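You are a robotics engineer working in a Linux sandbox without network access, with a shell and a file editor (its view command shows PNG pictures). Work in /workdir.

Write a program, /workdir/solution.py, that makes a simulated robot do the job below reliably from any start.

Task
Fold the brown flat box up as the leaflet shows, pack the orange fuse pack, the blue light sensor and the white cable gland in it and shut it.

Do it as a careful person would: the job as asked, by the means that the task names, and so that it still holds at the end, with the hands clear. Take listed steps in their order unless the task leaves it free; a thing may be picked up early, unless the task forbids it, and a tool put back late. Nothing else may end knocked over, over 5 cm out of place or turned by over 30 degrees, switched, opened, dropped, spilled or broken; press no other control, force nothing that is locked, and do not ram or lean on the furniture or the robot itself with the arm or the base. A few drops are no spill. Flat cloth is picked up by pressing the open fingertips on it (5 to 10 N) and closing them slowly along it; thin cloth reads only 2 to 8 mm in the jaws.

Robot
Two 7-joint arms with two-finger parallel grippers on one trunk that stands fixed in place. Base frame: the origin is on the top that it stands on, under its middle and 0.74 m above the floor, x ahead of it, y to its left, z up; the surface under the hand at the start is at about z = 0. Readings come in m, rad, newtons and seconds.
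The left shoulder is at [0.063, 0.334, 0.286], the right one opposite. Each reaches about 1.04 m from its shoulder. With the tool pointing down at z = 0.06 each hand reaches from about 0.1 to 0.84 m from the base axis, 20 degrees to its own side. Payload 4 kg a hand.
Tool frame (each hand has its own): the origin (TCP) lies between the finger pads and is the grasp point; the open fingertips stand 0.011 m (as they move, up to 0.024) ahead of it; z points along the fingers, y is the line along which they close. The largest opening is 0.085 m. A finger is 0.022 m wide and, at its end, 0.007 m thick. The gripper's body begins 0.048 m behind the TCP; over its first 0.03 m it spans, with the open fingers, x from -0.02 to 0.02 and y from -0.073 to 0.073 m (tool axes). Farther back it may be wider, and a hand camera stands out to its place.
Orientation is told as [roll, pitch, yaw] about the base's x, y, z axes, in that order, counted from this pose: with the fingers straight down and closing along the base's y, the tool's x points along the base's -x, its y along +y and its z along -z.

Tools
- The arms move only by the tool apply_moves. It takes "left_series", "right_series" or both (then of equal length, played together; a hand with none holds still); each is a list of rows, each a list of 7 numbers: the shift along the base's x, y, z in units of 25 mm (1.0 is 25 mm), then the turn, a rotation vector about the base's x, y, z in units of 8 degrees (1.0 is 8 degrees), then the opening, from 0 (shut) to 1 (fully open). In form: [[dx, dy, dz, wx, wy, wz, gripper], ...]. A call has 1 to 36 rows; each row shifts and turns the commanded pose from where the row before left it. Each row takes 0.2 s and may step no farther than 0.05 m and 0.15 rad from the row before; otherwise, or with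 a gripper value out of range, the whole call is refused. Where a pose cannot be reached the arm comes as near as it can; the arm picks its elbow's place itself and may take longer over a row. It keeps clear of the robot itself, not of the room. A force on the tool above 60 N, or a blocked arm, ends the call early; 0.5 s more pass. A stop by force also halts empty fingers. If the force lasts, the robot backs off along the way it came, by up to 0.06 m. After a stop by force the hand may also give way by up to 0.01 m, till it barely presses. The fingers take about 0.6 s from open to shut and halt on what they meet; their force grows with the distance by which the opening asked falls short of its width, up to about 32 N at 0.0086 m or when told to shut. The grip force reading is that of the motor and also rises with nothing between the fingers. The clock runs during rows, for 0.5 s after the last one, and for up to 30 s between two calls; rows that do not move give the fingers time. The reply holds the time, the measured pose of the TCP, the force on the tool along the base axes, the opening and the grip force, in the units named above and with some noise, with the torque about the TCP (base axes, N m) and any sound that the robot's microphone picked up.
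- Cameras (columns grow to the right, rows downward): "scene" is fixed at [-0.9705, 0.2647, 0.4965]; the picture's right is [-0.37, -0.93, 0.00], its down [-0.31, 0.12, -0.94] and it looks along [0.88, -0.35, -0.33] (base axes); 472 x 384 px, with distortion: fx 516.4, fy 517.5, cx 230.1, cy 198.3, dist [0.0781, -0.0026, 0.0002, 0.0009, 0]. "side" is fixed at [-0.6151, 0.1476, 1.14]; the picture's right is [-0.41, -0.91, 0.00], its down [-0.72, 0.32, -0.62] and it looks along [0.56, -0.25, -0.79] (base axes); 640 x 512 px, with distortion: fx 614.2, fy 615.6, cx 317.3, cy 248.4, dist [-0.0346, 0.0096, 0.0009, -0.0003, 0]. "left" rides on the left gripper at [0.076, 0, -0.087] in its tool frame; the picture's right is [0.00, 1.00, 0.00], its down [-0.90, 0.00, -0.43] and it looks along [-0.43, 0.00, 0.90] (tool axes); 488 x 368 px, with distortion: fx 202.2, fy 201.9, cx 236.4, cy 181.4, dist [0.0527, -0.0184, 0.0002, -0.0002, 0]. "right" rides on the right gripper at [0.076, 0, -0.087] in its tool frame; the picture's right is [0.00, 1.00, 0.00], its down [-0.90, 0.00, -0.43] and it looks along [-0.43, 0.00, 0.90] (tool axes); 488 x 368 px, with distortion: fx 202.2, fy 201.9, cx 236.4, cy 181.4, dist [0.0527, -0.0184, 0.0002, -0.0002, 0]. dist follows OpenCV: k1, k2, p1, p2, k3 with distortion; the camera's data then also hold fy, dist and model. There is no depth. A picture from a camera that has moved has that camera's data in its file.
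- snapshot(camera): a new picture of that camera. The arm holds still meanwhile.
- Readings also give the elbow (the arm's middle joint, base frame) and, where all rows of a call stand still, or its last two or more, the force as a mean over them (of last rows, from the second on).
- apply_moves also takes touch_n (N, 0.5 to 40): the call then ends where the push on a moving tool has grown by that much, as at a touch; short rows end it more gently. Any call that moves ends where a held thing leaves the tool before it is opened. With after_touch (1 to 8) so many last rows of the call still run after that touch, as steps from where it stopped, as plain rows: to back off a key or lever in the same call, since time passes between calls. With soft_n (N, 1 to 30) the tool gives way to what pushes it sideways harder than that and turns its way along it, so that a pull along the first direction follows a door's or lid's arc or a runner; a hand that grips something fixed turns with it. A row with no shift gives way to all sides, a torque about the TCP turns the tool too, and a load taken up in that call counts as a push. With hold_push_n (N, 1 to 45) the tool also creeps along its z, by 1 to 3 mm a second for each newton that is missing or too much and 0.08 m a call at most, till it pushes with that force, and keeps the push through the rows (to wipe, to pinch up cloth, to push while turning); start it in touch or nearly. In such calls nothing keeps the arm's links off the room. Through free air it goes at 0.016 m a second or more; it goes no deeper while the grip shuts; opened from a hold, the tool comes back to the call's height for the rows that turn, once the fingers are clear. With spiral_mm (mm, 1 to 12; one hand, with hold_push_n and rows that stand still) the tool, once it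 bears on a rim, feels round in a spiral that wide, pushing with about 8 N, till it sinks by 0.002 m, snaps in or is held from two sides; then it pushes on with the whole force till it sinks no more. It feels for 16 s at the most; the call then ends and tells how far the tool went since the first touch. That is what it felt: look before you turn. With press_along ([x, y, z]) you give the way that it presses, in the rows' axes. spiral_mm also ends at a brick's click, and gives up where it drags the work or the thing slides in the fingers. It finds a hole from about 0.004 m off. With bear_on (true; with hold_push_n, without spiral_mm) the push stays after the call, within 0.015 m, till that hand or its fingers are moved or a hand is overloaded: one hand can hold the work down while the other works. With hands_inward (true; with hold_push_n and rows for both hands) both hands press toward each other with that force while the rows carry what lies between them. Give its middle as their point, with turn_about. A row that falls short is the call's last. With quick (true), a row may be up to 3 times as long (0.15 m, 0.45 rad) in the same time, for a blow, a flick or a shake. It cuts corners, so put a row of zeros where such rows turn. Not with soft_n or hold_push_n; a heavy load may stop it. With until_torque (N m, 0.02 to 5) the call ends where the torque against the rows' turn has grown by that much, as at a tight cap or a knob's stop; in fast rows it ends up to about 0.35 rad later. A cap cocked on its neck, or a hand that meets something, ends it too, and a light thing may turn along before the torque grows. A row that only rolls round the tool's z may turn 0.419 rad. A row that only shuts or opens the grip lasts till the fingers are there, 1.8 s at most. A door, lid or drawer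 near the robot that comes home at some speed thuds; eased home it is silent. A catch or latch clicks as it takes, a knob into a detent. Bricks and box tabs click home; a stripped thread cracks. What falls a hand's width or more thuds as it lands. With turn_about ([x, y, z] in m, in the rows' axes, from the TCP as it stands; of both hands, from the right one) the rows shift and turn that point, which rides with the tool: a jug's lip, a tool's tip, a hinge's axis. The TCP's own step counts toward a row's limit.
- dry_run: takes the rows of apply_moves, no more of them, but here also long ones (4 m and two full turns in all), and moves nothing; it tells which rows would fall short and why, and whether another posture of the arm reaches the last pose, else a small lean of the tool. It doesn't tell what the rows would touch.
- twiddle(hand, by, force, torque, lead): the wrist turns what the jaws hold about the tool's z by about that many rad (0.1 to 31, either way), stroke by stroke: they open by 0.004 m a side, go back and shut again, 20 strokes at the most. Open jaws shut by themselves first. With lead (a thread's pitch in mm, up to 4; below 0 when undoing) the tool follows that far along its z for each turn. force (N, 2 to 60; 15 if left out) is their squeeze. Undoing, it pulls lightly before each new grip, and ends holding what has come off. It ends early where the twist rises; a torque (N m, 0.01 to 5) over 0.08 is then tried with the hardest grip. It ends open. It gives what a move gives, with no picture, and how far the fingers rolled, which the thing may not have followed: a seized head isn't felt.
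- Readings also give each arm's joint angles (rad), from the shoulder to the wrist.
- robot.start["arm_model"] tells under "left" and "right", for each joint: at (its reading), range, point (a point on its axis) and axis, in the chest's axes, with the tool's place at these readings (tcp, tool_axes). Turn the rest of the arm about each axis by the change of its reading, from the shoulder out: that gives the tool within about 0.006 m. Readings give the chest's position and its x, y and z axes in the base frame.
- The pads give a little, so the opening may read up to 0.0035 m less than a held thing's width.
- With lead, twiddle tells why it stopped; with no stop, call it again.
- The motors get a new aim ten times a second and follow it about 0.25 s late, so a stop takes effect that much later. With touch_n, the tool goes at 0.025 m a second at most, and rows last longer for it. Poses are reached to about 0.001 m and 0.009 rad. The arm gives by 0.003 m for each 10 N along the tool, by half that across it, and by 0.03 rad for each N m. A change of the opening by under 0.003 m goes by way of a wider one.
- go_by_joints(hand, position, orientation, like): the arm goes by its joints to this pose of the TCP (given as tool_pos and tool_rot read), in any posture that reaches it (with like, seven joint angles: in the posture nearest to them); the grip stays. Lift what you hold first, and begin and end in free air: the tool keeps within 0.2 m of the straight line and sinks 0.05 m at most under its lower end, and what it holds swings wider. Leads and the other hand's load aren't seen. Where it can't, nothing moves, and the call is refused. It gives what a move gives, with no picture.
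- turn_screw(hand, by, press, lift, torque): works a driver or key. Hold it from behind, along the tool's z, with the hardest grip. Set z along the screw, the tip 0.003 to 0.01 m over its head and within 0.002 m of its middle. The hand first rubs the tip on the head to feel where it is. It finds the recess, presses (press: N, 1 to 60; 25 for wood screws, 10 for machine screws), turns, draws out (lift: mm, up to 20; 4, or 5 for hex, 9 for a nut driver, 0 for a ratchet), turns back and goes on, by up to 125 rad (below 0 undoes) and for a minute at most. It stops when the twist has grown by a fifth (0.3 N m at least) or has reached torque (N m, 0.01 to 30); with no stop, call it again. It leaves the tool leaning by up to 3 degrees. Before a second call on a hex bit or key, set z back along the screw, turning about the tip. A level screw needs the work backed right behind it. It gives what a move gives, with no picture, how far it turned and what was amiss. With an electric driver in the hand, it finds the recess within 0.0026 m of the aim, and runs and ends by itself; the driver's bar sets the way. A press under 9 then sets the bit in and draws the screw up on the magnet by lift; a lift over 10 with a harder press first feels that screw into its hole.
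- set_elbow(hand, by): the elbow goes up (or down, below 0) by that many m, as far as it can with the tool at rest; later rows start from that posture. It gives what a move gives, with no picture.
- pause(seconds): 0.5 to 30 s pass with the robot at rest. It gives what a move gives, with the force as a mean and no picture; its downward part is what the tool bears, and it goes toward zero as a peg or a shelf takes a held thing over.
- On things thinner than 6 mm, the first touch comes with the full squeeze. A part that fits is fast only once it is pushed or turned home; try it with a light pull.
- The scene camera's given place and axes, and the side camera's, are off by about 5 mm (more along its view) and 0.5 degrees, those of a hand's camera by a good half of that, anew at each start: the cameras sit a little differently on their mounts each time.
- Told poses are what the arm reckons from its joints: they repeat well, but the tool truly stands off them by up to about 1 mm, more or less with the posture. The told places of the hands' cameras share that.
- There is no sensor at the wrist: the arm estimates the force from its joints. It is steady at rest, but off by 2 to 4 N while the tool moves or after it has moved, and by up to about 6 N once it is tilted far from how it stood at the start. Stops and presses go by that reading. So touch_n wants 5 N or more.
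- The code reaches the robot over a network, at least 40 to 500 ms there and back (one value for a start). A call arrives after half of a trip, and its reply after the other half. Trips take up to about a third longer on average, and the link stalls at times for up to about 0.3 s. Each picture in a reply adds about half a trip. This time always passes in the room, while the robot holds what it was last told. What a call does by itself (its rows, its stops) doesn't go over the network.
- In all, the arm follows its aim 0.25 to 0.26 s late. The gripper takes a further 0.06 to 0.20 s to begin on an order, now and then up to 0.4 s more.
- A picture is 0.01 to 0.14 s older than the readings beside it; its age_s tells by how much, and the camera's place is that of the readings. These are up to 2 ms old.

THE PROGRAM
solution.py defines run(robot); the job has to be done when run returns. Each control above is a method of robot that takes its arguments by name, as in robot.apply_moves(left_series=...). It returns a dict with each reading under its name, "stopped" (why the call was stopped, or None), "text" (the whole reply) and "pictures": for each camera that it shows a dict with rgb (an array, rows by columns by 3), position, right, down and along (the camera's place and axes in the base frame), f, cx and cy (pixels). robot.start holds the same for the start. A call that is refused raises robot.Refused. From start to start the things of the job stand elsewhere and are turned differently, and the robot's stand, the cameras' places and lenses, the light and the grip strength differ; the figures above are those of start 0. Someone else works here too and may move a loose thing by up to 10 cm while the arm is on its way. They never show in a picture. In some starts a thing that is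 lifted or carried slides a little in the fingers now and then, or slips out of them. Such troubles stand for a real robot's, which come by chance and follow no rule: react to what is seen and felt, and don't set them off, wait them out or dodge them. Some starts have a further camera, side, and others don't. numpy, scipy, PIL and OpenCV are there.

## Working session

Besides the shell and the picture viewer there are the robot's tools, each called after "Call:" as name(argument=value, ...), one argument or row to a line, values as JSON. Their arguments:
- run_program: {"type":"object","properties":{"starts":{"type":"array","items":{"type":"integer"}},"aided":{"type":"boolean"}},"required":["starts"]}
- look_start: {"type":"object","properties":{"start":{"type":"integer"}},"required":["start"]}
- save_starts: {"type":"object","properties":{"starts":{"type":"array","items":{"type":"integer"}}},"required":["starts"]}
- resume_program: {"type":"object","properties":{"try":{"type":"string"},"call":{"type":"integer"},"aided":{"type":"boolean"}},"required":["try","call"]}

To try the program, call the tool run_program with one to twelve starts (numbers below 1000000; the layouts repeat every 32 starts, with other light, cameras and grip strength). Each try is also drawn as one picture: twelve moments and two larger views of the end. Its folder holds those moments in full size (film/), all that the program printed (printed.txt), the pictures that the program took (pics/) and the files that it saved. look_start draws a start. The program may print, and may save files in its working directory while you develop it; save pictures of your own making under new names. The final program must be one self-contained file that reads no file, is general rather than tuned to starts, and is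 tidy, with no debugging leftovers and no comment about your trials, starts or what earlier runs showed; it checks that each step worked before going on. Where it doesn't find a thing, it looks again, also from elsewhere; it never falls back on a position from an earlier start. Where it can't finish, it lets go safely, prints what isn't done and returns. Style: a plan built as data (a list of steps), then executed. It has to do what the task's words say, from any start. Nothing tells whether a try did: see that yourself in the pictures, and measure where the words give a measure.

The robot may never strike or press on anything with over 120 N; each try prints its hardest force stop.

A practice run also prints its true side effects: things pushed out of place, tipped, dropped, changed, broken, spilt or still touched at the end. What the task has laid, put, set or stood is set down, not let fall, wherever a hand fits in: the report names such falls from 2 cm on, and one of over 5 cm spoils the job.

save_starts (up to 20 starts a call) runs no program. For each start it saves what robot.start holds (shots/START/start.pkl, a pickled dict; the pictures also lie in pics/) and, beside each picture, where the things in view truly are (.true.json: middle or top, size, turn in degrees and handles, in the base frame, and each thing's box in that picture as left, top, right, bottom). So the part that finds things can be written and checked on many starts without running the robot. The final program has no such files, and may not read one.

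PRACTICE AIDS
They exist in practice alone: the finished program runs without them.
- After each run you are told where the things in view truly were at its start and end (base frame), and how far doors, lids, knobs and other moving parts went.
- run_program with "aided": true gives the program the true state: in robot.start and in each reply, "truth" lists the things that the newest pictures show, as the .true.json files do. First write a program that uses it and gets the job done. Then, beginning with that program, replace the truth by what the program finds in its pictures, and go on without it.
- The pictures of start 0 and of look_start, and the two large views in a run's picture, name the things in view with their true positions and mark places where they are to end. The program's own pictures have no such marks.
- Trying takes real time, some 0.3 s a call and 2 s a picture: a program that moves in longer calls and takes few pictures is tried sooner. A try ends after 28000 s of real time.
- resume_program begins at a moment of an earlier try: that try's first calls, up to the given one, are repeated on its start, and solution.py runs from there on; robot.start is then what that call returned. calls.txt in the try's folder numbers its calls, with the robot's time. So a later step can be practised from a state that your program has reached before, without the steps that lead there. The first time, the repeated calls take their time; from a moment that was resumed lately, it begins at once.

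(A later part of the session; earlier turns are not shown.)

```bash
cd /workdir && cat src/6_job.py
```

```text
# ---------------------------------------------------------------- the job's state, and getting to the work

def apart(a, b):
    """How far two places are from each other, a degree counting as 3 mm."""
    return np.hypot(norm((a - b)[..., :2]), 3 * wrap((a - b)[..., 2]))


@cache
def viewpoints(height, away_from=None):
    """The role of holding the hand's camera over a frame's origin, turned away from a given azimuth."""
    def style(azimuth, tilt, aside):
        axes = lean(X, tilt) @ facing(X)
        camera = height * np.array([np.tan(np.radians(8 + tilt)), aside, 1])
        pose = Pose(camera - axes @ CAMERA_AT, axes, 0.0).at((0, 0, azimuth))
        return Style(lambda: pose, abs(tilt) / 80 + abs(aside) / 2)

    return Role([style(*option) for option in grid(np.arange(0, 360, 30), (-20, 0, 20), (-0.4, 0, 0.4))
                 if away_from is None or abs(wrap(option[0] - away_from)) >= 110], [()])


class Job:
    """What is known of the box, the parts and the room, kept up to date by looking."""

    def __init__(self, robot):
        self.robot, self.arms, self.room = robot, Arms(robot), Room()
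        self.cameras = {name: Camera(name, picture) for name, picture in robot.start["pictures"].items()}
        self.fixed = [name for name in self.cameras if name not in HANDS]
        self.place, self.angles = None, {}
        self.parts, self.packed = {}, set()
        self.shunned = []

    def card(self):
        return np.zeros((0, 3)) if self.place is None else to_world(self.place, card_points(self.angles))

    def loose(self):
        """The parts that lie on the bench, each as a ball."""
        return {name: dots([*place[:2], 5], np.hypot(*PARTS[name].size[:2]) / 2 + 5)
                for name, place in self.parts.items() if name not in self.packed}

    def choose(self, roles, place, hands=HANDS):
        return choose(self.room, roles, place, self.arms.joints(), joined([dots(()), *self.loose().values()]), hands)

    def airspace(self, hand):
        return Airspace(self.room, hand, self.arms.pose(hand).opening, self.card(), self.arms.balls(OTHER[hand]))

    def travel(self, hand, route):
        """Follows a route, if there is one and the robot takes it; else its next posture is shunned from then on."""
        for posture in route or ():
            try:
                self.arms.travel(hand, posture)
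            except Refusal:
                self.room.dead_ends.append((hand, posture))
                return False
        return bool(route)

    def step_aside(self, hand, work):
        return any(self.travel(hand, self.airspace(hand).way_out(self.arms.joints()[hand], work)) for _ in range(2))

    def bring(self, choice, busy=dots(())):
        """Takes the chosen hands to their first keys, and an idle arm out of their way and of a busy space.

        Tells whether it could; a posture that was not reached is shunned from then on.
        """
        arms, goals = self.arms, {trial.hand: trial for trial in choice.trials}
        work = joined([trial.swept for trial in choice.trials] + [busy])
        arms.open_to({hand: min(arms.aim[hand].opening, goals[hand].role.openings[0] if hand in goals else 0)
                      for hand in HANDS})
        waiting = list(goals)
        for _ in range(8):
            hand = waiting[0]
            if OTHER[hand] not in goals and arms.balls(OTHER[hand]).gap(work) < 25:
                if not self.step_aside(OTHER[hand], work):
                    self.step_aside(hand, arms.balls(OTHER[hand])._replace(radii=arms.balls(hand).radii + 120))
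                continue
            routes = ((hand, self.airspace(hand).route(arms.joints()[hand], goals[hand].q)) for hand in waiting
                      if body_balls(hand, goals[hand].q, 0).gap(arms.balls(OTHER[hand])) > 0)
            hand, route = next((found for found in routes if found[1]), (hand, None))
            if self.travel(hand, route):
                waiting.remove(hand)
            elif self.room.ease(hand, goals[hand].q, 0) < -0.9:
                break
            elif not route:
                way = body_balls(hand, np.linspace(arms.joints()[hand], goals[hand].q, 6), 0)
                way = Balls(way.centres.reshape(-1, 3), np.tile(way.radii, 6))
                if not self.step_aside(OTHER[hand], way):
                    self.step_aside(OTHER[hand], goals[hand].swept)
                waiting = [hand] + [other for other in goals if other != hand]
            if not waiting:
                arms.open_to({hand: trial.role.openings[0] for hand, trial in goals.items()})
                return True
        self.room.dead_ends.append((waiting[0], goals[waiting[0]].q))
        return False

    def view(self, name, picture=None):
        bodies = [self.arms.balls(hand) for hand in HANDS] + [dots(list(SHOULDER.values()), 100)]
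        bodies += [dots(np.linspace(a, b, int(1.2 * norm(b - a) / radius) + 2), radius) for a, b, radius in POSTS]
        if self.arms.carrying:
            bodies += [dots(tip_of(self.arms.pose(hand), -8 * Z), 38) for hand in HANDS]
        body = joined(bodies)
        view = View(self.cameras[name], picture or self.robot.snapshot(camera=name)["pictures"][name],
                    Balls(body.centres, body.radii + 4))
        view.ignore_leaflet(self.room.leaflet)
        return view

    def from_above(self, place, height, hands=HANDS):
        """Takes a hand's camera over a place and gives its view; asked again, one from another side."""
        place, azimuth = np.array([place[0], place[1], 0.0]), None
        sight = dots([place + Z * share * height for share in (0.3, 0.6)], 70)
        for _ in range(2):
            choices = (self.choose([viewpoints(height, azimuth)], place, hands) for _ in range(4))
            choice = next((choice for choice in choices if not choice or self.bring(choice, sight)), None)
            if not choice:
                return
            hand = choice.trials[0].hand
            azimuth = round(np.degrees(np.arctan2(*self.arms.pose(hand).axes[1::-1, 0])))
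            yield self.view(hand)

    def note_furniture(self, views):
        leaflet = find_leaflet(views, self.place)
        if leaflet is not None:
            for view in views:
                view.ignore_leaflet(leaflet)
            bench = find_bench(views, leaflet, np.vstack([to_world(leaflet, LEAFLET), *SHOULDER.values(), self.place]))
            if bench is not None:
                self.room.leaflet, self.room.bench = leaflet, bench

    def note_parts(self, views, names, within=np.inf):
        """Takes over where views show parts, the clearest view counting; gives the doubts of those seen."""
        doubts = {}
        for name in names:
            others = dots([place * [1, 1, 0] for other, place in self.parts.items() if other != name], 24)
            before = self.parts.get(name)
            finds = [find for view in views for find in find_part(view, name)
                     if self.room.inside(find.place) > -10 and dots(find.place * [1, 1, 0]).gap(others) > 0
                     and (before is None or norm((find.place - before)[:2]) < within)]
            if finds:
                place, doubts[name] = min(finds, key=lambda find: find.doubt)
                if before is None or within == np.inf or norm((place - before)[:2]) > 1.5 * doubts[name]:
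                    self.parts[name] = place
        return doubts

    def survey(self):
        """Finds the blank, the furniture and the parts, and learns how the cameras sit on their mounts."""
        views = [self.view(name, picture) for name, picture in self.robot.start["pictures"].items()]
        for hand in HANDS:
            self.arms.to_height(hand, max(tip_of(self.arms.pose(hand))[2], LEAFLET[:, 2].max() + 70))
        further = (view for y in (-300, 0, 300) for view in self.from_above((450, y), 520))
        while (place := find_blank(views)) is None:
            views.append(next(further, None))
            if not views[-1]:
                raise Trouble("the flat box is nowhere to be seen")
        self.place, earlier = place, views
        self.note_furniture(earlier)
        for height in (430, 480, 380):
            middle = to_world(self.place, 40 * Y[None])[0]
            views = [view for hand in HANDS for view in self.from_above(middle, height, [hand])]
            views += [self.view(name) for name in self.fixed]
            for camera in self.cameras.values():
                camera.mount = np.zeros(6)
            place = find_blank(views)
            fit = fit_box(views, self.place if place is None else place, {}, calibrate=True)
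            self.place, earlier = fit.place, earlier + views
            self.note_furniture(earlier)
            if fit.share > 0.6 and self.room.bench is not None:
                break
        else:
            raise Trouble("the flat box and the bench cannot be made out")
        self.room.doubt = 12.0
        self.note_parts(views, PARTS)
        for name in PARTS:
            if name not in self.parts:
                self.find_again(name)

    def believe(self, fit):
        """Takes over the box's place from a fit that deserves it; tells whether it did."""
        sure = fit.share > 0.55 and (fit.doubt < 4.5 or apart(fit.place, self.place) < 8)
        if sure:
            self.place = fit.place
        return sure

    def glance(self, hands):
        """Brings the places of the box and the parts up to date from where hands are; tells whether it could."""
        views = [self.view(hand) for hand in hands]
        self.note_parts(views, self.loose(), 160)
        return self.believe(locate_box(views, self.place, self.angles))

    def find_box(self):
        """Makes sure of the box's place from above."""
        views = [self.view(name) for name in self.fixed]
        for view in self.from_above(self.place, 420):
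            views.append(view)
            starts = self.place + grid((0, -150, 150), (0, -150, 150), [0])
            if any(self.believe(locate_box(views, start, self.angles)) for start in starts):
                return
        raise Trouble("the box cannot be made out")

    def check(self, folds):
        """Measures hinges, from further sides when in doubt; tells whether each stands in its range."""
        usual = {name: angles[1] for name, angles in folds.items()}
        views = [self.view(hand) for hand in HANDS]
        further = self.from_above(to_world(self.place, card_points({**self.angles, **usual}, folds)).mean(0), 350)
        while True:
            angles = {**self.angles, **usual}
            if fit_box(views, self.place, self.angles).found > 1.15 * fit_box(views, self.place, angles).found + 10:
                angles = dict(self.angles)
            for _ in range(2):
                measured, lead = measure_hinges(views, locate_box(views, self.place, angles).place, angles, list(folds))
                angles.update({name: usual[name] if abs(angle - usual[name]) < 7 else angle
                               for name, angle in measured.items()})
            self.angles = {name: angle for name, angle in angles.items() if angle > 12}
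            right = all(low <= measured[name] <= high for name, (low, _, high) in folds.items())
            sure = self.believe(locate_box(views, self.place, self.angles)) and lead > 150
            view = None if sure and (right or len(views) > 2) else next(further, None)
            if not view:
                return right
            views.append(view)

    def begin(self, roles, path=()):
        """Gets hands to the start of roles on the box, clears parts out of their way, and makes sure of the box."""
        for _ in range(8):
            planned, choice = self.place, self.choose(roles, self.place)
            if not choice:
                raise Trouble("the hands do not reach the work")
            zone = joined([trial.swept for trial in choice.trials] + [dots(self.card(), -25)]
                          + [dots(to_world(place, card_points(self.angles)[::3]), 12) for place in path])
            if names := self.in_the_way(zone):
                for name in names:
                    self.park(name, zone)
                continue
            dome = grid((-60, 60), (-110, 0, 110, 220), (80,))
            if not self.bring(choice, dots(to_world([self.place, *path], dome), 105)):
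                continue
            if not self.glance([trial.hand for trial in choice.trials]):
                self.find_box()
                if apart(planned, self.place) < 20 and not self.bring(choice):
                    continue
            if apart(planned, self.place) < 20 and not self.in_the_way(zone):
                workers = [Worker(self.arms, trial, self.place) for trial in choice.trials]
                together(workers, [[worker.hover] for worker in workers], 20)
                return workers
        raise Trouble("the hands do not get to the work")

    def in_the_way(self, zone):
        return [name for name, ball in self.loose().items() if ball.gap(zone) < 0]

    def park(self, name, zone, onward=()):
        """Puts a part on a free spot of the bench outside a zone, from where a hand can take it to onward places."""
        place = self.parts[name]
        if not self.plan_lift(name, [place, place]):
            return rake(self, name)
        spots = to_world(self.room.bench, grid(*[np.arange(70 - half, half - 69, 29) for half in BENCH_HALF], [0]))
        others = joined([dots(())] + [ball for other, ball in self.loose().items() if other != name])
        balls = Balls(spots[:, None] + Z * 10, np.array([40.0]))
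        room = np.minimum(balls.gap(joined([zone, dots(self.card()[::3])])), 40 if onward else 160)
        reach = cdist(spots, [shoulder * [1, 1, 0] for shoulder in SHOULDER.values()]).min(1)
        worth = (room - 0.2 * norm(spots[:, :2] - place[:2]) - 0.2 * norm(spots[:, :2] - self.place[:2])
                 - np.maximum(reach - 590, 0) - 0.6 * np.maximum(200 - spots[:, 0], 0)
                 - 1.5 * np.maximum(80 - self.room.gap(balls), 0))
        worth[(room < 15) | (balls.gap(others) < 20) | (self.room.gap(balls) < 30)] = -np.inf
        for _ in range(40):
            if np.isinf(worth.max()):
                break
            spot = spots[np.argmax(worth)] + Z * place[2]
            if all(self.plan_lift(name, ends) for ends in [[place, spot]] + [[spot, goal] for goal in onward]):
                return self.shift_part(name, lambda: spot)
            worth[norm((spots - spot)[:, :2]) < 70] = -np.inf
        raise Trouble(f"there is no free spot for the {name}")

    def plan_lift(self, name, ends):
        try:
            return self.choose([lifting(PARTS[name], ends, self.card())], ORIGIN)
        except Trouble:
            return None

    def find_again(self, name):
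        """Looks for a part from above where it was, then all over the bench."""
        middles = [self.parts[name]] if name in self.parts else []
        middles += [self.place, *sorted(to_world(self.room.bench, grid((-460, -150, 150, 460), (-170, 130), [0])),
                                        key=lambda middle: norm((middle - self.place)[:2]))]
        if not any(self.note_parts([view], [name]) for middle in middles for view in self.from_above(middle, 380)):
            raise Trouble(f"the {name} is nowhere to be seen")

    def reach_for(self, name, target):
        """Takes a hand over a part till a close look bears its place out; gives the hand and the ends of its way."""
        for _ in range(6):
            ends = [self.parts[name], target()]
            choice = self.plan_lift(name, ends)
            if not choice:
                raise Trouble(f"no hand can take the {name} to its place")
            if not self.bring(choice):
                continue
            hand = Worker(self.arms, choice.trials[0], ORIGIN)
            doubt = self.note_parts([self.view(hand.hand)], [name]).get(name)
            if doubt is None:
                self.find_again(name)
                continue
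            seen = self.parts[name] - Z * 180 * round((self.parts[name][2] - ends[0][2]) / 180)
            if apart(ends[0], seen) < (45 if doubt < 5 else 12):
                ends[0] = self.parts[name] = seen
                return hand, ends
        raise Trouble(f"the {name} does not stay where it was seen")

    def shift_part(self, name, target, boxed=False):
        """Sets a part down on the bench or in the box, at the place that target() gives; gives the hand used."""
        arms, width = self.arms, PARTS[name].size[1]
        for _ in range(5):
            hand, ends = self.reach_for(name, target)
            hand.go((0, 70, width + 24), speed=20)
            hand.feel((0, GRIP_HEIGHT, width + 24))
            hand.go((0, GRIP_HEIGHT, 0))
            try:
                arms.carrying = True
                hold_fast(hand, [(share, None, 0) for share in np.linspace(0, 1, 7)], 18)
                if boxed and not (self.glance([hand.hand]) and apart(ends[1], target()) < 45):
                    raise Trouble("the box is no longer where it was")
                ends[1] = target()
                set_down(hand, 1, CARD * boxed)
                self.parts[name] = ends[1]
                return hand.hand
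            except Trouble as trouble:
                print(f"moving the {name}: {trouble}")
            if holds(hand):
                way = [(share, HOVER, 0) for share in np.linspace(1, 0, 13)]
                nearest = np.argmin([norm(pose.point - arms.pose(hand.hand).point) for pose in hand.poses(way)])
                hand.go(*way[min(nearest + 1, 12):], speed=18)
                set_down(hand, 0, 0)
                self.find_box()
            else:
                self.parts[name] = arms.pose(hand.hand).point * [1, 1, 0]
                arms.withdraw()
                self.find_again(name)
        raise Trouble(f"the {name} does not stay in the fingers")

    def berth(self, places, angles):
        """How far the box, folded so and at these places, is from the furniture, the posts and the bench's edge."""
        corners = [PANELS[name].corners @ R.T + t for name, (R, t) in fold(angles).items()]
        card = np.vstack([card_points(angles)[::9], *corners])
        gaps = self.room.inside(to_world(places, np.vstack([PANELS["floor"].corners, 215 * Y]))).min(1) - 10
        on = np.nonzero(gaps > -60)[0]
        points = to_world(places[on], card)
        gaps[on] = np.minimum.reduce([gaps[on], self.room.to_furniture(points).min(1) - 5,
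                                      self.room.to_posts(points[:, card[:, 2] > 8]).min(1, initial=99) - 10])
        return gaps

    def stations(self, demands):
        """Places that the box can slide to, best first for the coming steps, with how well each suits them."""
        steps = np.arange(-630, 631, 30)
        places = self.place + grid(steps, steps, np.arange(-90, 91, 10) if handles(self) else [0])
        places = places[self.room.inside(places * [1, 1, 0]) > 90]
        least = min(0, self.berth(self.place[None], self.angles)[0] - 3)
        for share in (1, 0.5, 0.25, 0.75, 0.12, 0.37, 0.62, 0.87):
            places = places[self.berth(between(self.place, places, share), self.angles) > least * (1 - share ** 3)]
        cramped = (np.maximum(220 - self.room.to_posts(places * [1, 1, 0] + 80 * Z), 0)
                   + np.maximum(100 - places[:, 0], 0))
        worth = -apart(places, self.place) / (1500 if handles(self) else 500) - cramped / 200
        for ball in self.loose().values():
            near = cdist(to_world(places, card_points(self.angles)[::25]).reshape(-1, 3), ball.centres) < 60
            worth -= 0.15 * near.reshape(len(places), -1).any(1)
        alive, angles = np.arange(len(places)), self.angles
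        for k, (roles, folds) in enumerate(demands if handles(self) else demands[:1]):
            angles = {**angles, **folds}
            alive = alive[self.berth(places[alive], angles) > 0]
            rough = rough_worth(self.room, roles, places[alive])
            alive, rough = alive[np.isfinite(rough)], rough[np.isfinite(rough)]
            worth[alive] += 0.7 ** k * (0.8 + rough)
            if k == 0:
                able = alive
            alive = alive[np.argsort(-worth[alive])[:600]]
        able = able[np.argsort(-worth[able])]
        return places[able], worth[able]

    def settle(self, demands, move_anyway=False):
        """Slides the box to a better place, unless the hands can do the next step well where it is."""
        roles, folds = demands[0]
        here = self.berth(self.place[None], {**self.angles, **folds})[0] > -8 and self.choose(roles, self.place)
        if here and here.ease > 0.3 and not move_anyway:
            return
        best = (here.ease + 0.1 if here and not move_anyway else 0, None)
        places, _ = self.stations(demands)
        places = places[apart(places, self.place) > (60 if move_anyway else 20)]
        for shunned in self.shunned:
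            places = places[apart(places, shunned) > 60]
        for _ in range(25):
            if not len(places) or best[0] > 0.45:
                break
            there = self.choose(roles, places[0])
            if there and there.ease > best[0] and self.choose([sliding(self, places[0])], self.place):
                best = there.ease, places[0]
            places = places[apart(places, places[0]) > 45]
        if best[1] is not None:
            self.shunned.append(best[1])
            (carry_box if handles(self) else drag_blank)(self, best[1])
            self.shunned.pop()
```

```bash
cd /workdir && cat src/7_steps.py
```

```text
# ---------------------------------------------------------------- ways of holding the hand

HOVER = 115
GRIP_HEIGHT = 4.5
FOLLOWS = 0.55
SWAYS = (0, -12, 12, -25, 25)


def standing(*states):
    """Points of the card that is off the bench in any of these states."""
    points = np.vstack([card_points(angles) for angles in states])
    return points[points[:, 2] > 8]


def planar(root, out, camera, sway):
    """Poses in the upright plane along a level direction: how far out, how high, the outward tilt, the opening.

    With the camera in that plane, the point meant is on the fingertips' inward edge; else it is their middle.
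    """
    upright, edge = turn(out, sway) @ facing(camera), -11 * (camera @ out) * X
    rise = abs(sin(sway)) * (7 if edge.any() else 11)

    def pose(r, z, tilt=0, opening=0):
        return tip_at(root + out * r + Z * (z + rise), lean(out, tilt) @ upright, opening, edge)

    return pose


def in_plane(root, out, cameras, sways=SWAYS, offsets=(0,)):
    return [Style(planar(root + offset * np.cross(Z, out), out, camera, sway), abs(sway) / 150 + abs(offset) / 300)
            for camera in cameras for sway in sways for offset in offsets]


def span(inner, outer):
    """Plane coordinates that put the two open fingertips at two points of the plane."""
    (r0, z0), (r1, z1) = inner, outer
    return (r0 + r1) / 2, (z0 + z1) / 2, np.degrees(np.arctan2(z0 - z1, r1 - r0)), np.hypot(r1 - r0, z1 - z0)


def outer_tip(r, z, tilt, opening):
    """Plane coordinates that put the outer one of the open fingertips at a point."""
    return r - opening / 2 * cos(tilt), z + opening / 2 * sin(tilt), tilt, opening


def pressing(spot, spread, tilts):
    """Styles that set the shut fingertips on the card near a spot, the hand leaning any way."""
    def style(azimuth, tilt, roll):
        away = spin(azimuth) @ X
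        axes = lean(away, tilt) @ facing(spin(azimuth + roll) @ X)
        point = spot + spread * away + Z * (CARD + np.abs(axes[2, :2]) @ (11, 7))
        return Style(lambda z, shift=ORIGIN: tip_at(point + Z * z + shift, axes), tilt / 250 + 0.03 * bool(roll))

    return [style(*option) for option in grid(np.arange(0, 360, 30), tilts, (0, 90, 180, 270))
            if option[1] or not option[2]]


@cache
def holding(y, spread_x, spread_y, *states):
    """The role of holding the box down near a point of its middle line."""
    return Role(pressing(y * Y, np.array([spread_x, spread_y, 0]), (15, 27, 38)), [(HOVER,), (50,), (0,)],
                standing(*[dict(state) for state in states]), touching=0, margin=4)


def hold_down(holder, newtons):
    holder.arms.holder = holder.hand
    holder.go((70,), speed=20)
    holder.feel((14,))
    holder.tare()
    holder.go((-2,), speed=5)
    holder.press(newtons)


def let_go(holder):
    holder.go((4,), speed=8)
    holder.go(holder.hover, speed=25)


# ---------------------------------------------------------------- moving the things

def lifting(part, ends, card):
    """The role of taking a part from one place to another; a height of None is just clear of the card."""
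    width = part.size[1]

    def style(side, tilt, half_turn, bow):
        axes = lean(X, tilt) @ facing(side * X)
        twist = wrap(ends[1][2] - ends[0][2] + half_turn)

        def place(share):
            across = unit(np.cross(Z, ends[1] - ends[0]))
            return (between(ends[0], ends[1] + Z * (half_turn - twist), share) + share * twist * Z
                    + bow * sin(180 * share) * across)

        def pose(share, z, opening):
            if z is None:
                near = [place(s)[:2] for s in np.clip(share + np.linspace(-1, 1, 7) / 6, 0, 1)]
                z = 18 + card[cdist(card[:, :2], near).min(1) < 62, 2].max(initial=16)
            return tip_at(Z * (z + 11 * abs(sin(tilt))), axes, width)._replace(opening=opening).at(place(share))

        return Style(pose, abs(tilt) / 100 + abs(bow) / 800 + abs(twist) / 1200)

    keys = [(0, HOVER, width + 44), (0, GRIP_HEIGHT, width + 24), *[(share, None, 0) for share in np.linspace(0, 1, 7)],
            (1, GRIP_HEIGHT + CARD, width + 14), (1, HOVER, width + 14)]
    options = grid((1, -1), (0, -15, 15, -30, 30), (0, 180), (0, -130, 130))
    return Role([style(*option) for option in options], keys, card[card[:, 2] > 8])


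def holds(hand):
    return hand.opening() > 10


def hold_fast(hand, path, speed):
    """Moves a hand that has to have something in its fingers before and after."""
    if holds(hand):
        hand.go(*path, speed=speed)
    if not holds(hand):
        raise Trouble("the fingers are empty")


def set_down(hand, share, level):
    """Sets what a lifting hand holds down on a level at one end of its way, and draws the hand clear."""
    low = GRIP_HEIGHT + level + 0.5
    hold_fast(hand, [(share, None, 0), (share, low + 14, 0)], 10)
    hold_fast(hand, [(share, low, 0)], 4)
    hand.arms.carrying, opening = False, hand.opening() + 14
    hand.go((share, low, opening))
    hand.go((share, 30, opening), speed=8)
    hand.go((share, HOVER, opening), speed=20)


def rake(job, name):
    """Pushes a part that no hand can lift to where one can, with the shut fingertips."""
    place, card, options = job.parts[name], job.card(), []
    others = joined([dots(card[::3])] + [ball for other, ball in job.loose().items() if other != name])
    for way in spin(np.arange(0, 360, 30)) @ X:
        track, goal = place * [1, 1, 0] + np.outer(np.linspace(-55, 85, 6), way), place + 85 * way
        if dots(track, 35).gap(others) > 0 and job.room.inside(goal) > 50 and (lift := job.plan_lift(name, [goal] * 2)):
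            keys = [(HOVER,), (2,), (2, 110 * way), (HOVER, 110 * way)]
            with suppress(Trouble):
                if push := job.choose([Role(pressing(track[0], 0, (0, 25, 45)), keys, card[card[:, 2] > 8])], ORIGIN):
                    options.append((push.worth + lift.worth, push, goal))
    if not options:
        raise Trouble(f"the {name} is out of reach")
    _, push, goal = max(options, key=lambda option: option[0])
    if job.bring(push):
        finger = Worker(job.arms, push.trials[0], ORIGIN)
        _, start, end, away = push.trials[0].role.keys
        finger.go((60,), speed=20)
        finger.feel(start)
        finger.go(end, speed=8)
        finger.go(away, speed=20)
        job.parts[name] = goal
        job.find_again(name)


def handles(job):
    """The walls that stand to be gripped, each with its outward direction and its distance from the middle."""
    walls = {"left side": (-X, 96.5), "right side": (X, 96.5), "front wall": (-Y, 78)}
    return {name: wall for name, wall in walls.items() if job.angles.get(name, 0) > 70}


def stroking(shift):
    """The role of drawing the flat blank along with a fingertip, best on a line through its middle."""
    way, full = unit(shift), min(170, norm(shift) / FOLLOWS)

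    def stroked(style, stroke, cost):
        return Style(lambda z, share=0: style.pose(z, share * stroke), style.cost + cost)

    styles = [stroked(style, length * way, abs(np.cross(spot - 70 * Y, way)[2]) / 400 + (full - length) / 300)
              for spot in grid((-70, 0, 70), (-120, 0, 205), [0]) for length in {full, min(full, 90)}
              for style in pressing(spot - way * length / 4, 0, (0, 20, 35))]
    return Role(styles, [(HOVER,), (0,), (0, 0.5), (0, 1), (HOVER, 1)])


def sliding(job, target):
    """The role that slides the box to a place: by a wall that stands, or with a fingertip on the flat blank."""
    goal = np.r_[to_local(job.place, target * [1, 1, 0])[:2], wrap(target[2] - job.place[2])]
    if not handles(job):
        return stroking(goal * [1, 1, 0])

    def carried(style, slant):
        def pose(z, opening, share):
            grip = style.pose(z * sin(slant), z * cos(slant), slant)
            return grip._replace(opening=opening).at(between(ORIGIN, goal, share))

        return Style(pose, style.cost)

    styles = [carried(style, 90 - job.angles[name]) for name, (out, r) in handles(job).items()
              for style in in_plane(out * r, out, (np.cross(Z, out), np.cross(out, Z)))]
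    return Role(styles, [(HOVER, 36, 0), (22, 36, 0), (22, 0, 1 / 3), (22, 0, 2 / 3), (22, 30, 1), (HOVER, 30, 1)])


def drag_blank(job, target):
    """The flat blank follows a pressed fingertip only part of the way, so it takes several strokes."""
    for _ in range(10):
        if norm((target - job.place)[:2]) < 15:
            return
        target = np.r_[target[:2], job.place[2]]
        finger, = job.begin([sliding(job, target)], between(job.place, target, np.linspace(0, 1, 6)[:, None]))
        start, end = finger.poses([(0, 0), (0, 1)])
        hold_down(finger, 10)
        job.arms.move({finger.hand: [job.arms.aim[finger.hand].shifted(end.point - start.point)]}, 9)
        finger.go((20, 1), (HOVER, 1), speed=20)
        job.place = job.place + FOLLOWS * (end.point - start.point)
        if not job.glance([finger.hand]):
            job.find_box()


def carry_box(job, target):
    start = job.place
    hand, = job.begin([sliding(job, target)], between(start, target, np.linspace(0, 1, 7)[:, None]))
    hand.go((70, 36, 0), speed=20)
    hand.feel((22, 36, 0))
    hand.go((22, 0, 0))
    hand.go(*[(22, 0, share) for share in np.linspace(0, 1, 9)[1:]], speed=14)
    hand.go((22, 30, 1))
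    hand.go((HOVER, 30, 1), speed=15)
    job.place = job.place + target - start
    if not job.glance([hand.hand]):
        job.find_box()


# ---------------------------------------------------------------- folding

SIDES_UP = {"left side": 87, "right side": 87}
EARS_IN = {**SIDES_UP, **{f"{side} {end} ear": 84 for side in SIDES for end in ENDS}}
TRAY = {name: 90 for name in [*EARS_IN, "front wall", "wall top", "inner wall"]}
WINGS_UP = {**TRAY, "left wing": 96, "right wing": 96}
LID_READY = {**WINGS_UP, "flap": 60, "back wall": 37}


def frozen(angles):
    return tuple(angles.items())


def bear_on_edges(fingers, edges, newtons):
    """Sets fingertips on the bench outside edges of the card and pushes in with a force; gives how deep each aims.

    Each finger's frame is moved to where it feels its edge.
    """
    start = max(edges) + 8
    together(fingers, [[(start, 70)]] * len(fingers), 20)
    together(fingers, [[(start, 6)]] * len(fingers), **FEELING)
    for finger in fingers:
        finger.tare()
    outward = [finger.way((0, 0), (1, 0)) for finger in fingers]
    depths = np.full(len(fingers), 0.45 * newtons)
    together(fingers, [[(start, -2), (r, -2)] for r in edges - depths], 5)
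    for _ in range(4):
        force = np.mean([finger.force() @ out for finger, out in zip(fingers, outward)])
        if force > 0.9 * newtons or depths.max() >= MOST_GIVE:
            break
        gives = np.array([max(3, finger.give() @ out) for finger, out in zip(fingers, outward)])
        depths = np.minimum(depths + gives * (newtons / max(force, 0.4 * newtons) - 1), MOST_GIVE)
        together(fingers, [[(r, -2)] for r in edges - depths], 4)
    offsets = np.clip([finger.give() @ out for finger, out in zip(fingers, outward)] - depths, -10, 10)
    for finger, offset, out in zip(fingers, offsets, outward):
        finger.place = finger.place + offset * out
    return depths + offsets


def on_arc(width, depth, angle, newtons):
    """Where a fingertip aims that lifts a panel's edge to an angle and keeps pushing along the panel."""
    slant = max(0, angle - 10)
    return width * cos(angle) - depth * cos(slant), width * sin(angle) - 2 - 0.42 * newtons * sin(slant)


def prise_up(fingers, flat, width, newtons):
    """Starts flat panels folding by pushing on their edges and lifting, then gets the fingers under them.

    A finger whose panel is up already only braces the box at that panel's foot.
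    """
    if any(flat):
        depths = bear_on_edges(fingers, np.where(flat, width, CARD / 2), newtons)
        together(fingers, [[on_arc(width, depth, angle, newtons) if lies else (CARD / 2 - depth * (1 - angle / 40), -2)
                            for angle in range(5, 41, 5)] for lies, depth in zip(flat, depths)], 3)
        fingers[0].arms.pause(2)
        together(fingers, [[(width - 8, 27), (width + 9, 30)]] * len(fingers), 8)
    together(fingers, [[(width + 9, 30), (width + 9, 1), (width - 7, 1)]] * len(fingers), 8)


def crease(finger, width, angle, seconds, radius=32):
    """Pushes a started panel on to an angle, waits for the crease to set, and lets it back along an arc."""
    rising = [(width * cos(a) - 7, 1 + width * (sin(a) - sin(15)) - max(0, a - 45) / 5.5)
              for a in (25, 35, 45, 60, 75, 90)]
    beyond = [((19 + a / 10) * cos(a), CARD / 2 + (19 + a / 10) * sin(a)) for a in (*range(120, angle - 5, 21), angle)]
    back = [(radius * cos(a), CARD / 2 + radius * sin(a)) for a in (*range(angle - 24, 100, -22), 95)]
    finger.go(*rising, *beyond, speed=6)
    finger.arms.pause(seconds)
    finger.go(*back, (14, radius), speed=10)


@cache
def edge_roles(hinge, y, width, state):
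    keys = [(width + 8, HOVER), (width + 8, -2), (-3, 2), (-30, 15), (20, HOVER)]
    return tuple(Role(in_plane(np.array([sx * hinge, y, 0]), sx * X, (X, -X)), keys, standing(dict(state)))
                 for sx in SIDES.values())


def fold_pair(job, roles, panel, width, newtons, angle, radius):
    """Folds two opposite panels up; the hands push against each other, so the blank stays where it is."""
    fingers = job.begin(roles)
    angles = [job.angles.get(f"{side} {panel}", 0) for side in SIDES]
    prise_up(fingers, [not angle for angle in angles], width, newtons)
    (first, second), bracing = fingers, [(14, 2), (-3, 2)]
    if angles[1] > 35:
        second.go(*bracing, speed=10)
    crease(first, width, angle, 5, radius)
    first.go(*bracing, speed=10)
    crease(second, width, angle, 5, radius)
    together(fingers, [[(25, radius), (25, HOVER)]] * 2, 20)


@cache
def ear_roles(side, end, *states):
    """One hand holds the floor down; the other's fingertip circles the ear's hinge, then nudges the side upright."""
    sx, sy = SIDES[side], ENDS[end]

    def circling(axes, radius, climb, cost):
        def pose(angle, z=0, off_side=None):
            if off_side is not None:
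                return tip_at((sx * (98 + np.abs(axes[0, :2]) @ (11, 7) + off_side), sy * 64, z), axes)
            r, height = radius - 6 * climb * np.clip(angle / 90, 0, 1), 14 + 22 * climb * np.clip(angle / 55, 0, 1)
            return tip_at((sx * (97 - r * sin(angle)), sy * (78 + r * cos(angle)), max(z, height)), axes)

        return Style(pose, cost)

    styles = [circling(lean(sx * X, 6) @ lean(sy * Y, tilt) @ facing(camera), 42, 0, abs(tilt - 20) / 150)
              for tilt in (5, 14, 24, 34) for camera in (X, -X)]
    styles += [circling(lean(sx * X, 18) @ lean(-sy * Y, 27) @ facing(camera), 52, 1, 0.25) for camera in (Y, -Y)]
    others = [name for name in PANELS if name != f"{side} {end} ear"]
    card = np.vstack([card_points(dict(state), others) for state in states])
    return (holding(0, 35, 30, *states),
            Role(styles, [(-50, HOVER), (-50,), (40,), (130,), (0, 36, 0), (0, HOVER, 15)], card[card[:, 2] > 8]))


def fold_ear(job, roles):
    holder, finger = job.begin(roles)
    hold_down(holder, 16)
    finger.go((-50, 70), speed=20)
    finger.feel((-50,))
    finger.go(*[(angle,) for angle in (-20, 0, 25, 45, 70, 90, 105, 120, 130)], speed=8)
    job.arms.pause(5)
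    finger.go((100,), (70,), (35, 36), (0, 36), (-50, 36), (0, 36, 18), speed=18)
    finger.go((0, 36, -4), (0, 36, -4), (0, 36, -4), speed=6)
    finger.go((0, 36, 15), (0, HOVER, 15), speed=20)
    let_go(holder)


LIFT = [(101 * cos(a) - 51, 101 * sin(a) - 6.5) for a in (12, 20, 30, 45, 60, 75, 90, 104)]
CURL = [(r - 132.6, z) for r, z in ((112, 88), (112, 70), (76, 71), (64, 64), (61, 54), (61, 46))]
FLATTEN = [(r - 132.6, z) for r, z in ((58, 64), (41, 64), (41, 46), (36, 38))]
RAISE = [outer_tip(81.6 + 44 * cos(a) + 1.5 * sin(a), 1.5 + 44 * sin(a) - 1.5 * cos(a), 35, OPEN)
         for a in (40, 55, 70, 80, 86)]
CATCH = outer_tip(85, 46, 45, OPEN)
ROLL = [outer_tip(*tip) for tip in ((82, 47, 45, 42), (81, 42, 35, 42), (81, 38, 22, 42), (81, 32, 14, 42),
                                    (81, 26, 8, 42), (81, 19, 0, 35), (86, 12, -8, 35))]
WRING = [outer_tip(*tip) for tip in ((87, 10, -10, 18), (84, 10, -10, 0), (83, 10, -5, 0), (80, 10, 2, 0))]
CURLING = [frozen({**EARS_IN, "front wall": 92, "wall top": angle}) for angle in (20, 45, 70, 95, 120)]


@cache
def front_roles(across):
    """One hand holds the floor down while the other works on the front wall, its fingers across or along it."""
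    if across:
        keys = [outer_tip(128, HOVER, 35, OPEN), outer_tip(128, 24, 35, OPEN), CATCH, ROLL[0], ROLL[2], ROLL[6],
                (78, HOVER, 0, 30)]
        worker = Role(in_plane(ORIGIN, -Y, (X, -X), (0, -10, 10, -20, 20)), keys)
    else:
        keys = [(64, HOVER), (64, -2), LIFT[3], LIFT[-1], FLATTEN[-1], (0, HOVER)]
        worker = Role(in_plane(-132.6 * Y, -Y, (Y, -Y)), keys, standing(EARS_IN))
    return holding(28, 25, 15, *CURLING), worker


def curl_front(job, roles):
    """Raises the front wall, then creases the wall top by pushing so near it that the inner wall stays straight."""
    holder, finger = job.begin(roles)
    hold_down(holder, 30)
    prise_up([finger], [not {"front wall", "wall top"} & set(job.angles)], 55.9, 19)
    finger.go(*LIFT, speed=5)
    job.arms.pause(2)
    finger.tare()
    finger.go(*CURL[:-1], speed=4)
    if norm(finger.force()) > 22:
        finger.go(*CURL[-3::-1], LIFT[-1], speed=10)
        raise Trouble("the wall top does not fold")
    finger.go(CURL[-1], speed=4)
    job.arms.pause(2)
    finger.go(*FLATTEN, speed=5)
    job.arms.pause(5)
    finger.go(FLATTEN[1], (-50, 100), (0, HOVER), speed=10)
    let_go(holder)


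def roll_in(hand):
    """Rolls the inner wall down; its tabs bind on the floor until a turn of the shut hand lifts them along."""
    for r, z, tilt, opening in ROLL:
        hand.go((r, z, tilt, opening))
        if norm(hand.force()) > 42 or hand.opening() > opening + 9:
            break
    else:
        for _ in range(4):
            for coordinates in WRING:
                hand.go(coordinates)
            if hand.opening() < 13:
                return
            hand.go(outer_tip(86, 10, -8, hand.opening() + 8))
    wider = (OPEN - opening) / 2
    hand.go((r + wider * cos(tilt), z - wider * sin(tilt), tilt, OPEN))
    raise Trouble("the inner wall jams")


def lock_front(job, roles):
    """The outer finger raises the front wall, the inner one rolls the inner wall down; a press sets the tabs."""
    holder, hand = job.begin(roles)
    hold_down(holder, 27)
    hand.feel(outer_tip(128, 24, 35, OPEN))
    hand.go(*RAISE, CATCH)
    hand.tare()
    roll_in(hand)
    hand.go((78, 12, 0, 0))
    outward = hand.way((0, 0), (1, 0))
    hand.place = hand.place + outward * (hand.give() @ outward)
    hand.go((78, 12, 0, 7))
    hand.go((78, -4, 0, 7), speed=3)
    job.arms.pause(1)
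    hand.go((78, 7, 0, 28))
    hand.go((78, 72, 0, 28), speed=15)
    hand.go((78, 72))
    hand.tare()
    hand.go((78, 50), speed=5)
    hand.press(32)
    job.arms.pause(1)
    hand.go((78, 60), (78, HOVER), speed=15)
    let_go(holder)
    if job.arms.clicks:
        job.angles.update({"wall top": 90, "inner wall": 90})


@cache
def flap_roles():
    keys = [(52, HOVER), (52, -2), (-16, 28), (30, HOVER)]
    return (holding(200, 15, 15, frozen(WINGS_UP)),
            Role(in_plane(285.2 * Y, Y, (Y, -Y), offsets=(0, -30, 30)), keys, standing(WINGS_UP)))


def fold_flap(job, roles):
    """The flap is left well short of square: its spring is what keeps the lid shut."""
    holder, finger = job.begin(roles)
    hold_down(holder, 32)
    prise_up([finger], ["flap" not in job.angles], 43.8, 19)
    crease(finger, 43.8, 122, 4)
    finger.go((30, HOVER), speed=20)
    let_go(holder)


@cache
def back_wall_roles():
    """A grip on the front wall that tips the tray over the back wall's crease, drawing it forward as it goes."""
    hinge = np.array([0, 81.6, CARD / 2])

    def tipping(style, draw):
        def pose(z, opening, angle=0, lift=0):
            grip, R = style.pose(0, z), turn(X, -angle)
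            shift = Z * lift - Y * draw * min(1, angle / 40)
            return Pose(hinge + R @ (grip.point - hinge) + shift, R @ grip.axes, opening)

        return Style(pose, style.cost)

    grips = in_plane(-78 * Y, -Y, (X, -X), SWAYS + (-35, 35))
    styles = [tipping(grip, draw) for grip in grips for draw in (0, 75, 150)]
    return Role(styles, [(HOVER, 28), (14, 28), (14, 0, 20), (14, 0, 40), (14, 0, 66), (14, 0, 92)]),


def fold_back_wall(job, roles):
    hand, = job.begin(roles)
    hand.go((70, 28), speed=20)
    hand.feel((14, 28))
    hand.go((14, 0))
    angles = (5, 10, 15, 20, 30, 40, 50, 60, 70, 80, 92)
    hand.go(*[(14, 0, angle, -2) for angle in angles], speed=18)
    job.arms.pause(5)
    hand.go(*[(14, 0, angle, 1) for angle in angles[-2::-1]], (14, 0), speed=22)
    hand.go((14, 28))
    hand.go((HOVER, 28), speed=15)


# ---------------------------------------------------------------- packing and shutting

def packing_roles(job, name):
    """What packing asks of the box's place: a hand that can pick the part up has to reach the part's slot."""
    slot = np.array(PARTS[name].slot, float)
    role = lifting(PARTS[name], [slot, slot], card_points(LID_READY))
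    pick = lifting(PARTS[name], [job.parts[name]] * 2, np.zeros((0, 3)))
    role.hands = [hand for hand in HANDS if job.room.rough_ease(pick, hand, ORIGIN[None]).max() > 0.1] or HANDS
    return role,


def pack(job, _, name):
    """Sets a part down in its slot, by way of a spot on the bench if need be, and looks whether it lies in the box."""
    def slot():
        x, y, yaw = PARTS[name].slot
        return job.place + spin(job.place[2]) @ (x, y, yaw)

    if not job.plan_lift(name, [job.parts[name], slot()]):
        job.park(name, dots(()), [slot()])
    hand = job.shift_part(name, slot, True)
    if not job.note_parts([job.view(hand)], [name], 40):
        job.find_again(name)
    if (np.abs(to_local(job.place, job.parts[name])[:2]) < (80, 66)).all():
        job.packed.add(name)


def on_lid(angle, r):
    """In the back plane, the point r along the lid's outside when it stands so far open."""
    return 81.6 - r * cos(angle) + 1.5 * sin(angle), 52.5 + r * sin(angle) + 1.5 * cos(angle)


SWING = [(81.6 + r * cos(a), r * sin(a) - 3, 25)
         for a, r in ((40, 192), (48, 190), (60, 185), (75, 180), (90, 175),
                      (100, 172), (108, 168), (116, 163), (124, 157), (132, 151))]


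@cache
def shutting_roles():
    rear = [(290, 215, 25), (290, 100, 25), SWING[2], SWING[-1], span(on_lid(30, 62), (84, 38)),
            span(on_lid(-6, 62), (84, 28)), span(on_lid(40, 62), (110, 70))]
    front = [(125, HOVER, 30, OPEN), (84, 38, 30, OPEN), (125, 110, 40, OPEN), (58, 75, 40, OPEN)]
    return (Role(in_plane(ORIGIN, Y, (X, -X)), rear), Role(in_plane(ORIGIN, -Y, (-Y,), (0, -8, 8)), front))


def shut_lid(job, roles):
    """The rear hand swings the lid over and presses it home; the front one stops the box, then tucks the flap in."""
    rear, front = job.begin(roles)
    front.feel((100, 38, 30, OPEN))
    front.go((84, 38, 30, OPEN))
    rear.go((290, 100, 25), (255, 105, 25), *SWING, speed=12)
    near, far = np.array(on_lid(30, 62)), np.array(on_lid(30, 110))
    rear.go(span(far, far + (4, -3)), span(far, far + (57, -40)), span(near, near + (62, -42)), span(near, (84, 38)),
            speed=8)
    front.go((125, 50, 40, OPEN), (125, 110, 40, OPEN), speed=20)
    rear.go(span(on_lid(22, 62), (84, 36)), speed=8)
    front.go(*[(r, z, 40, OPEN) for r, z in ((88, 100), (76, 90), (68, 80), (58, 75))], speed=8)
    together([rear, front], [[span(on_lid(angle, 62), (84, z)) for angle, z in ((16, 34), (10, 32), (4, 30))],
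                             [(r, z, 40, OPEN) for r, z in ((59, 74), (66, 70), (72, 67))]], 4)
    front.go((100, 80, 40, OPEN), speed=8)
    rear.go(span(on_lid(-6, 62), (84, 28)), speed=6)
    job.arms.pause(3)
    rear.go(span(on_lid(3, 62), (88, 32)), span(on_lid(40, 62), (110, 70)), span((30, 170), (100, 140)), speed=10)
    front.go((140, HOVER + 20, 40, OPEN), speed=20)
```

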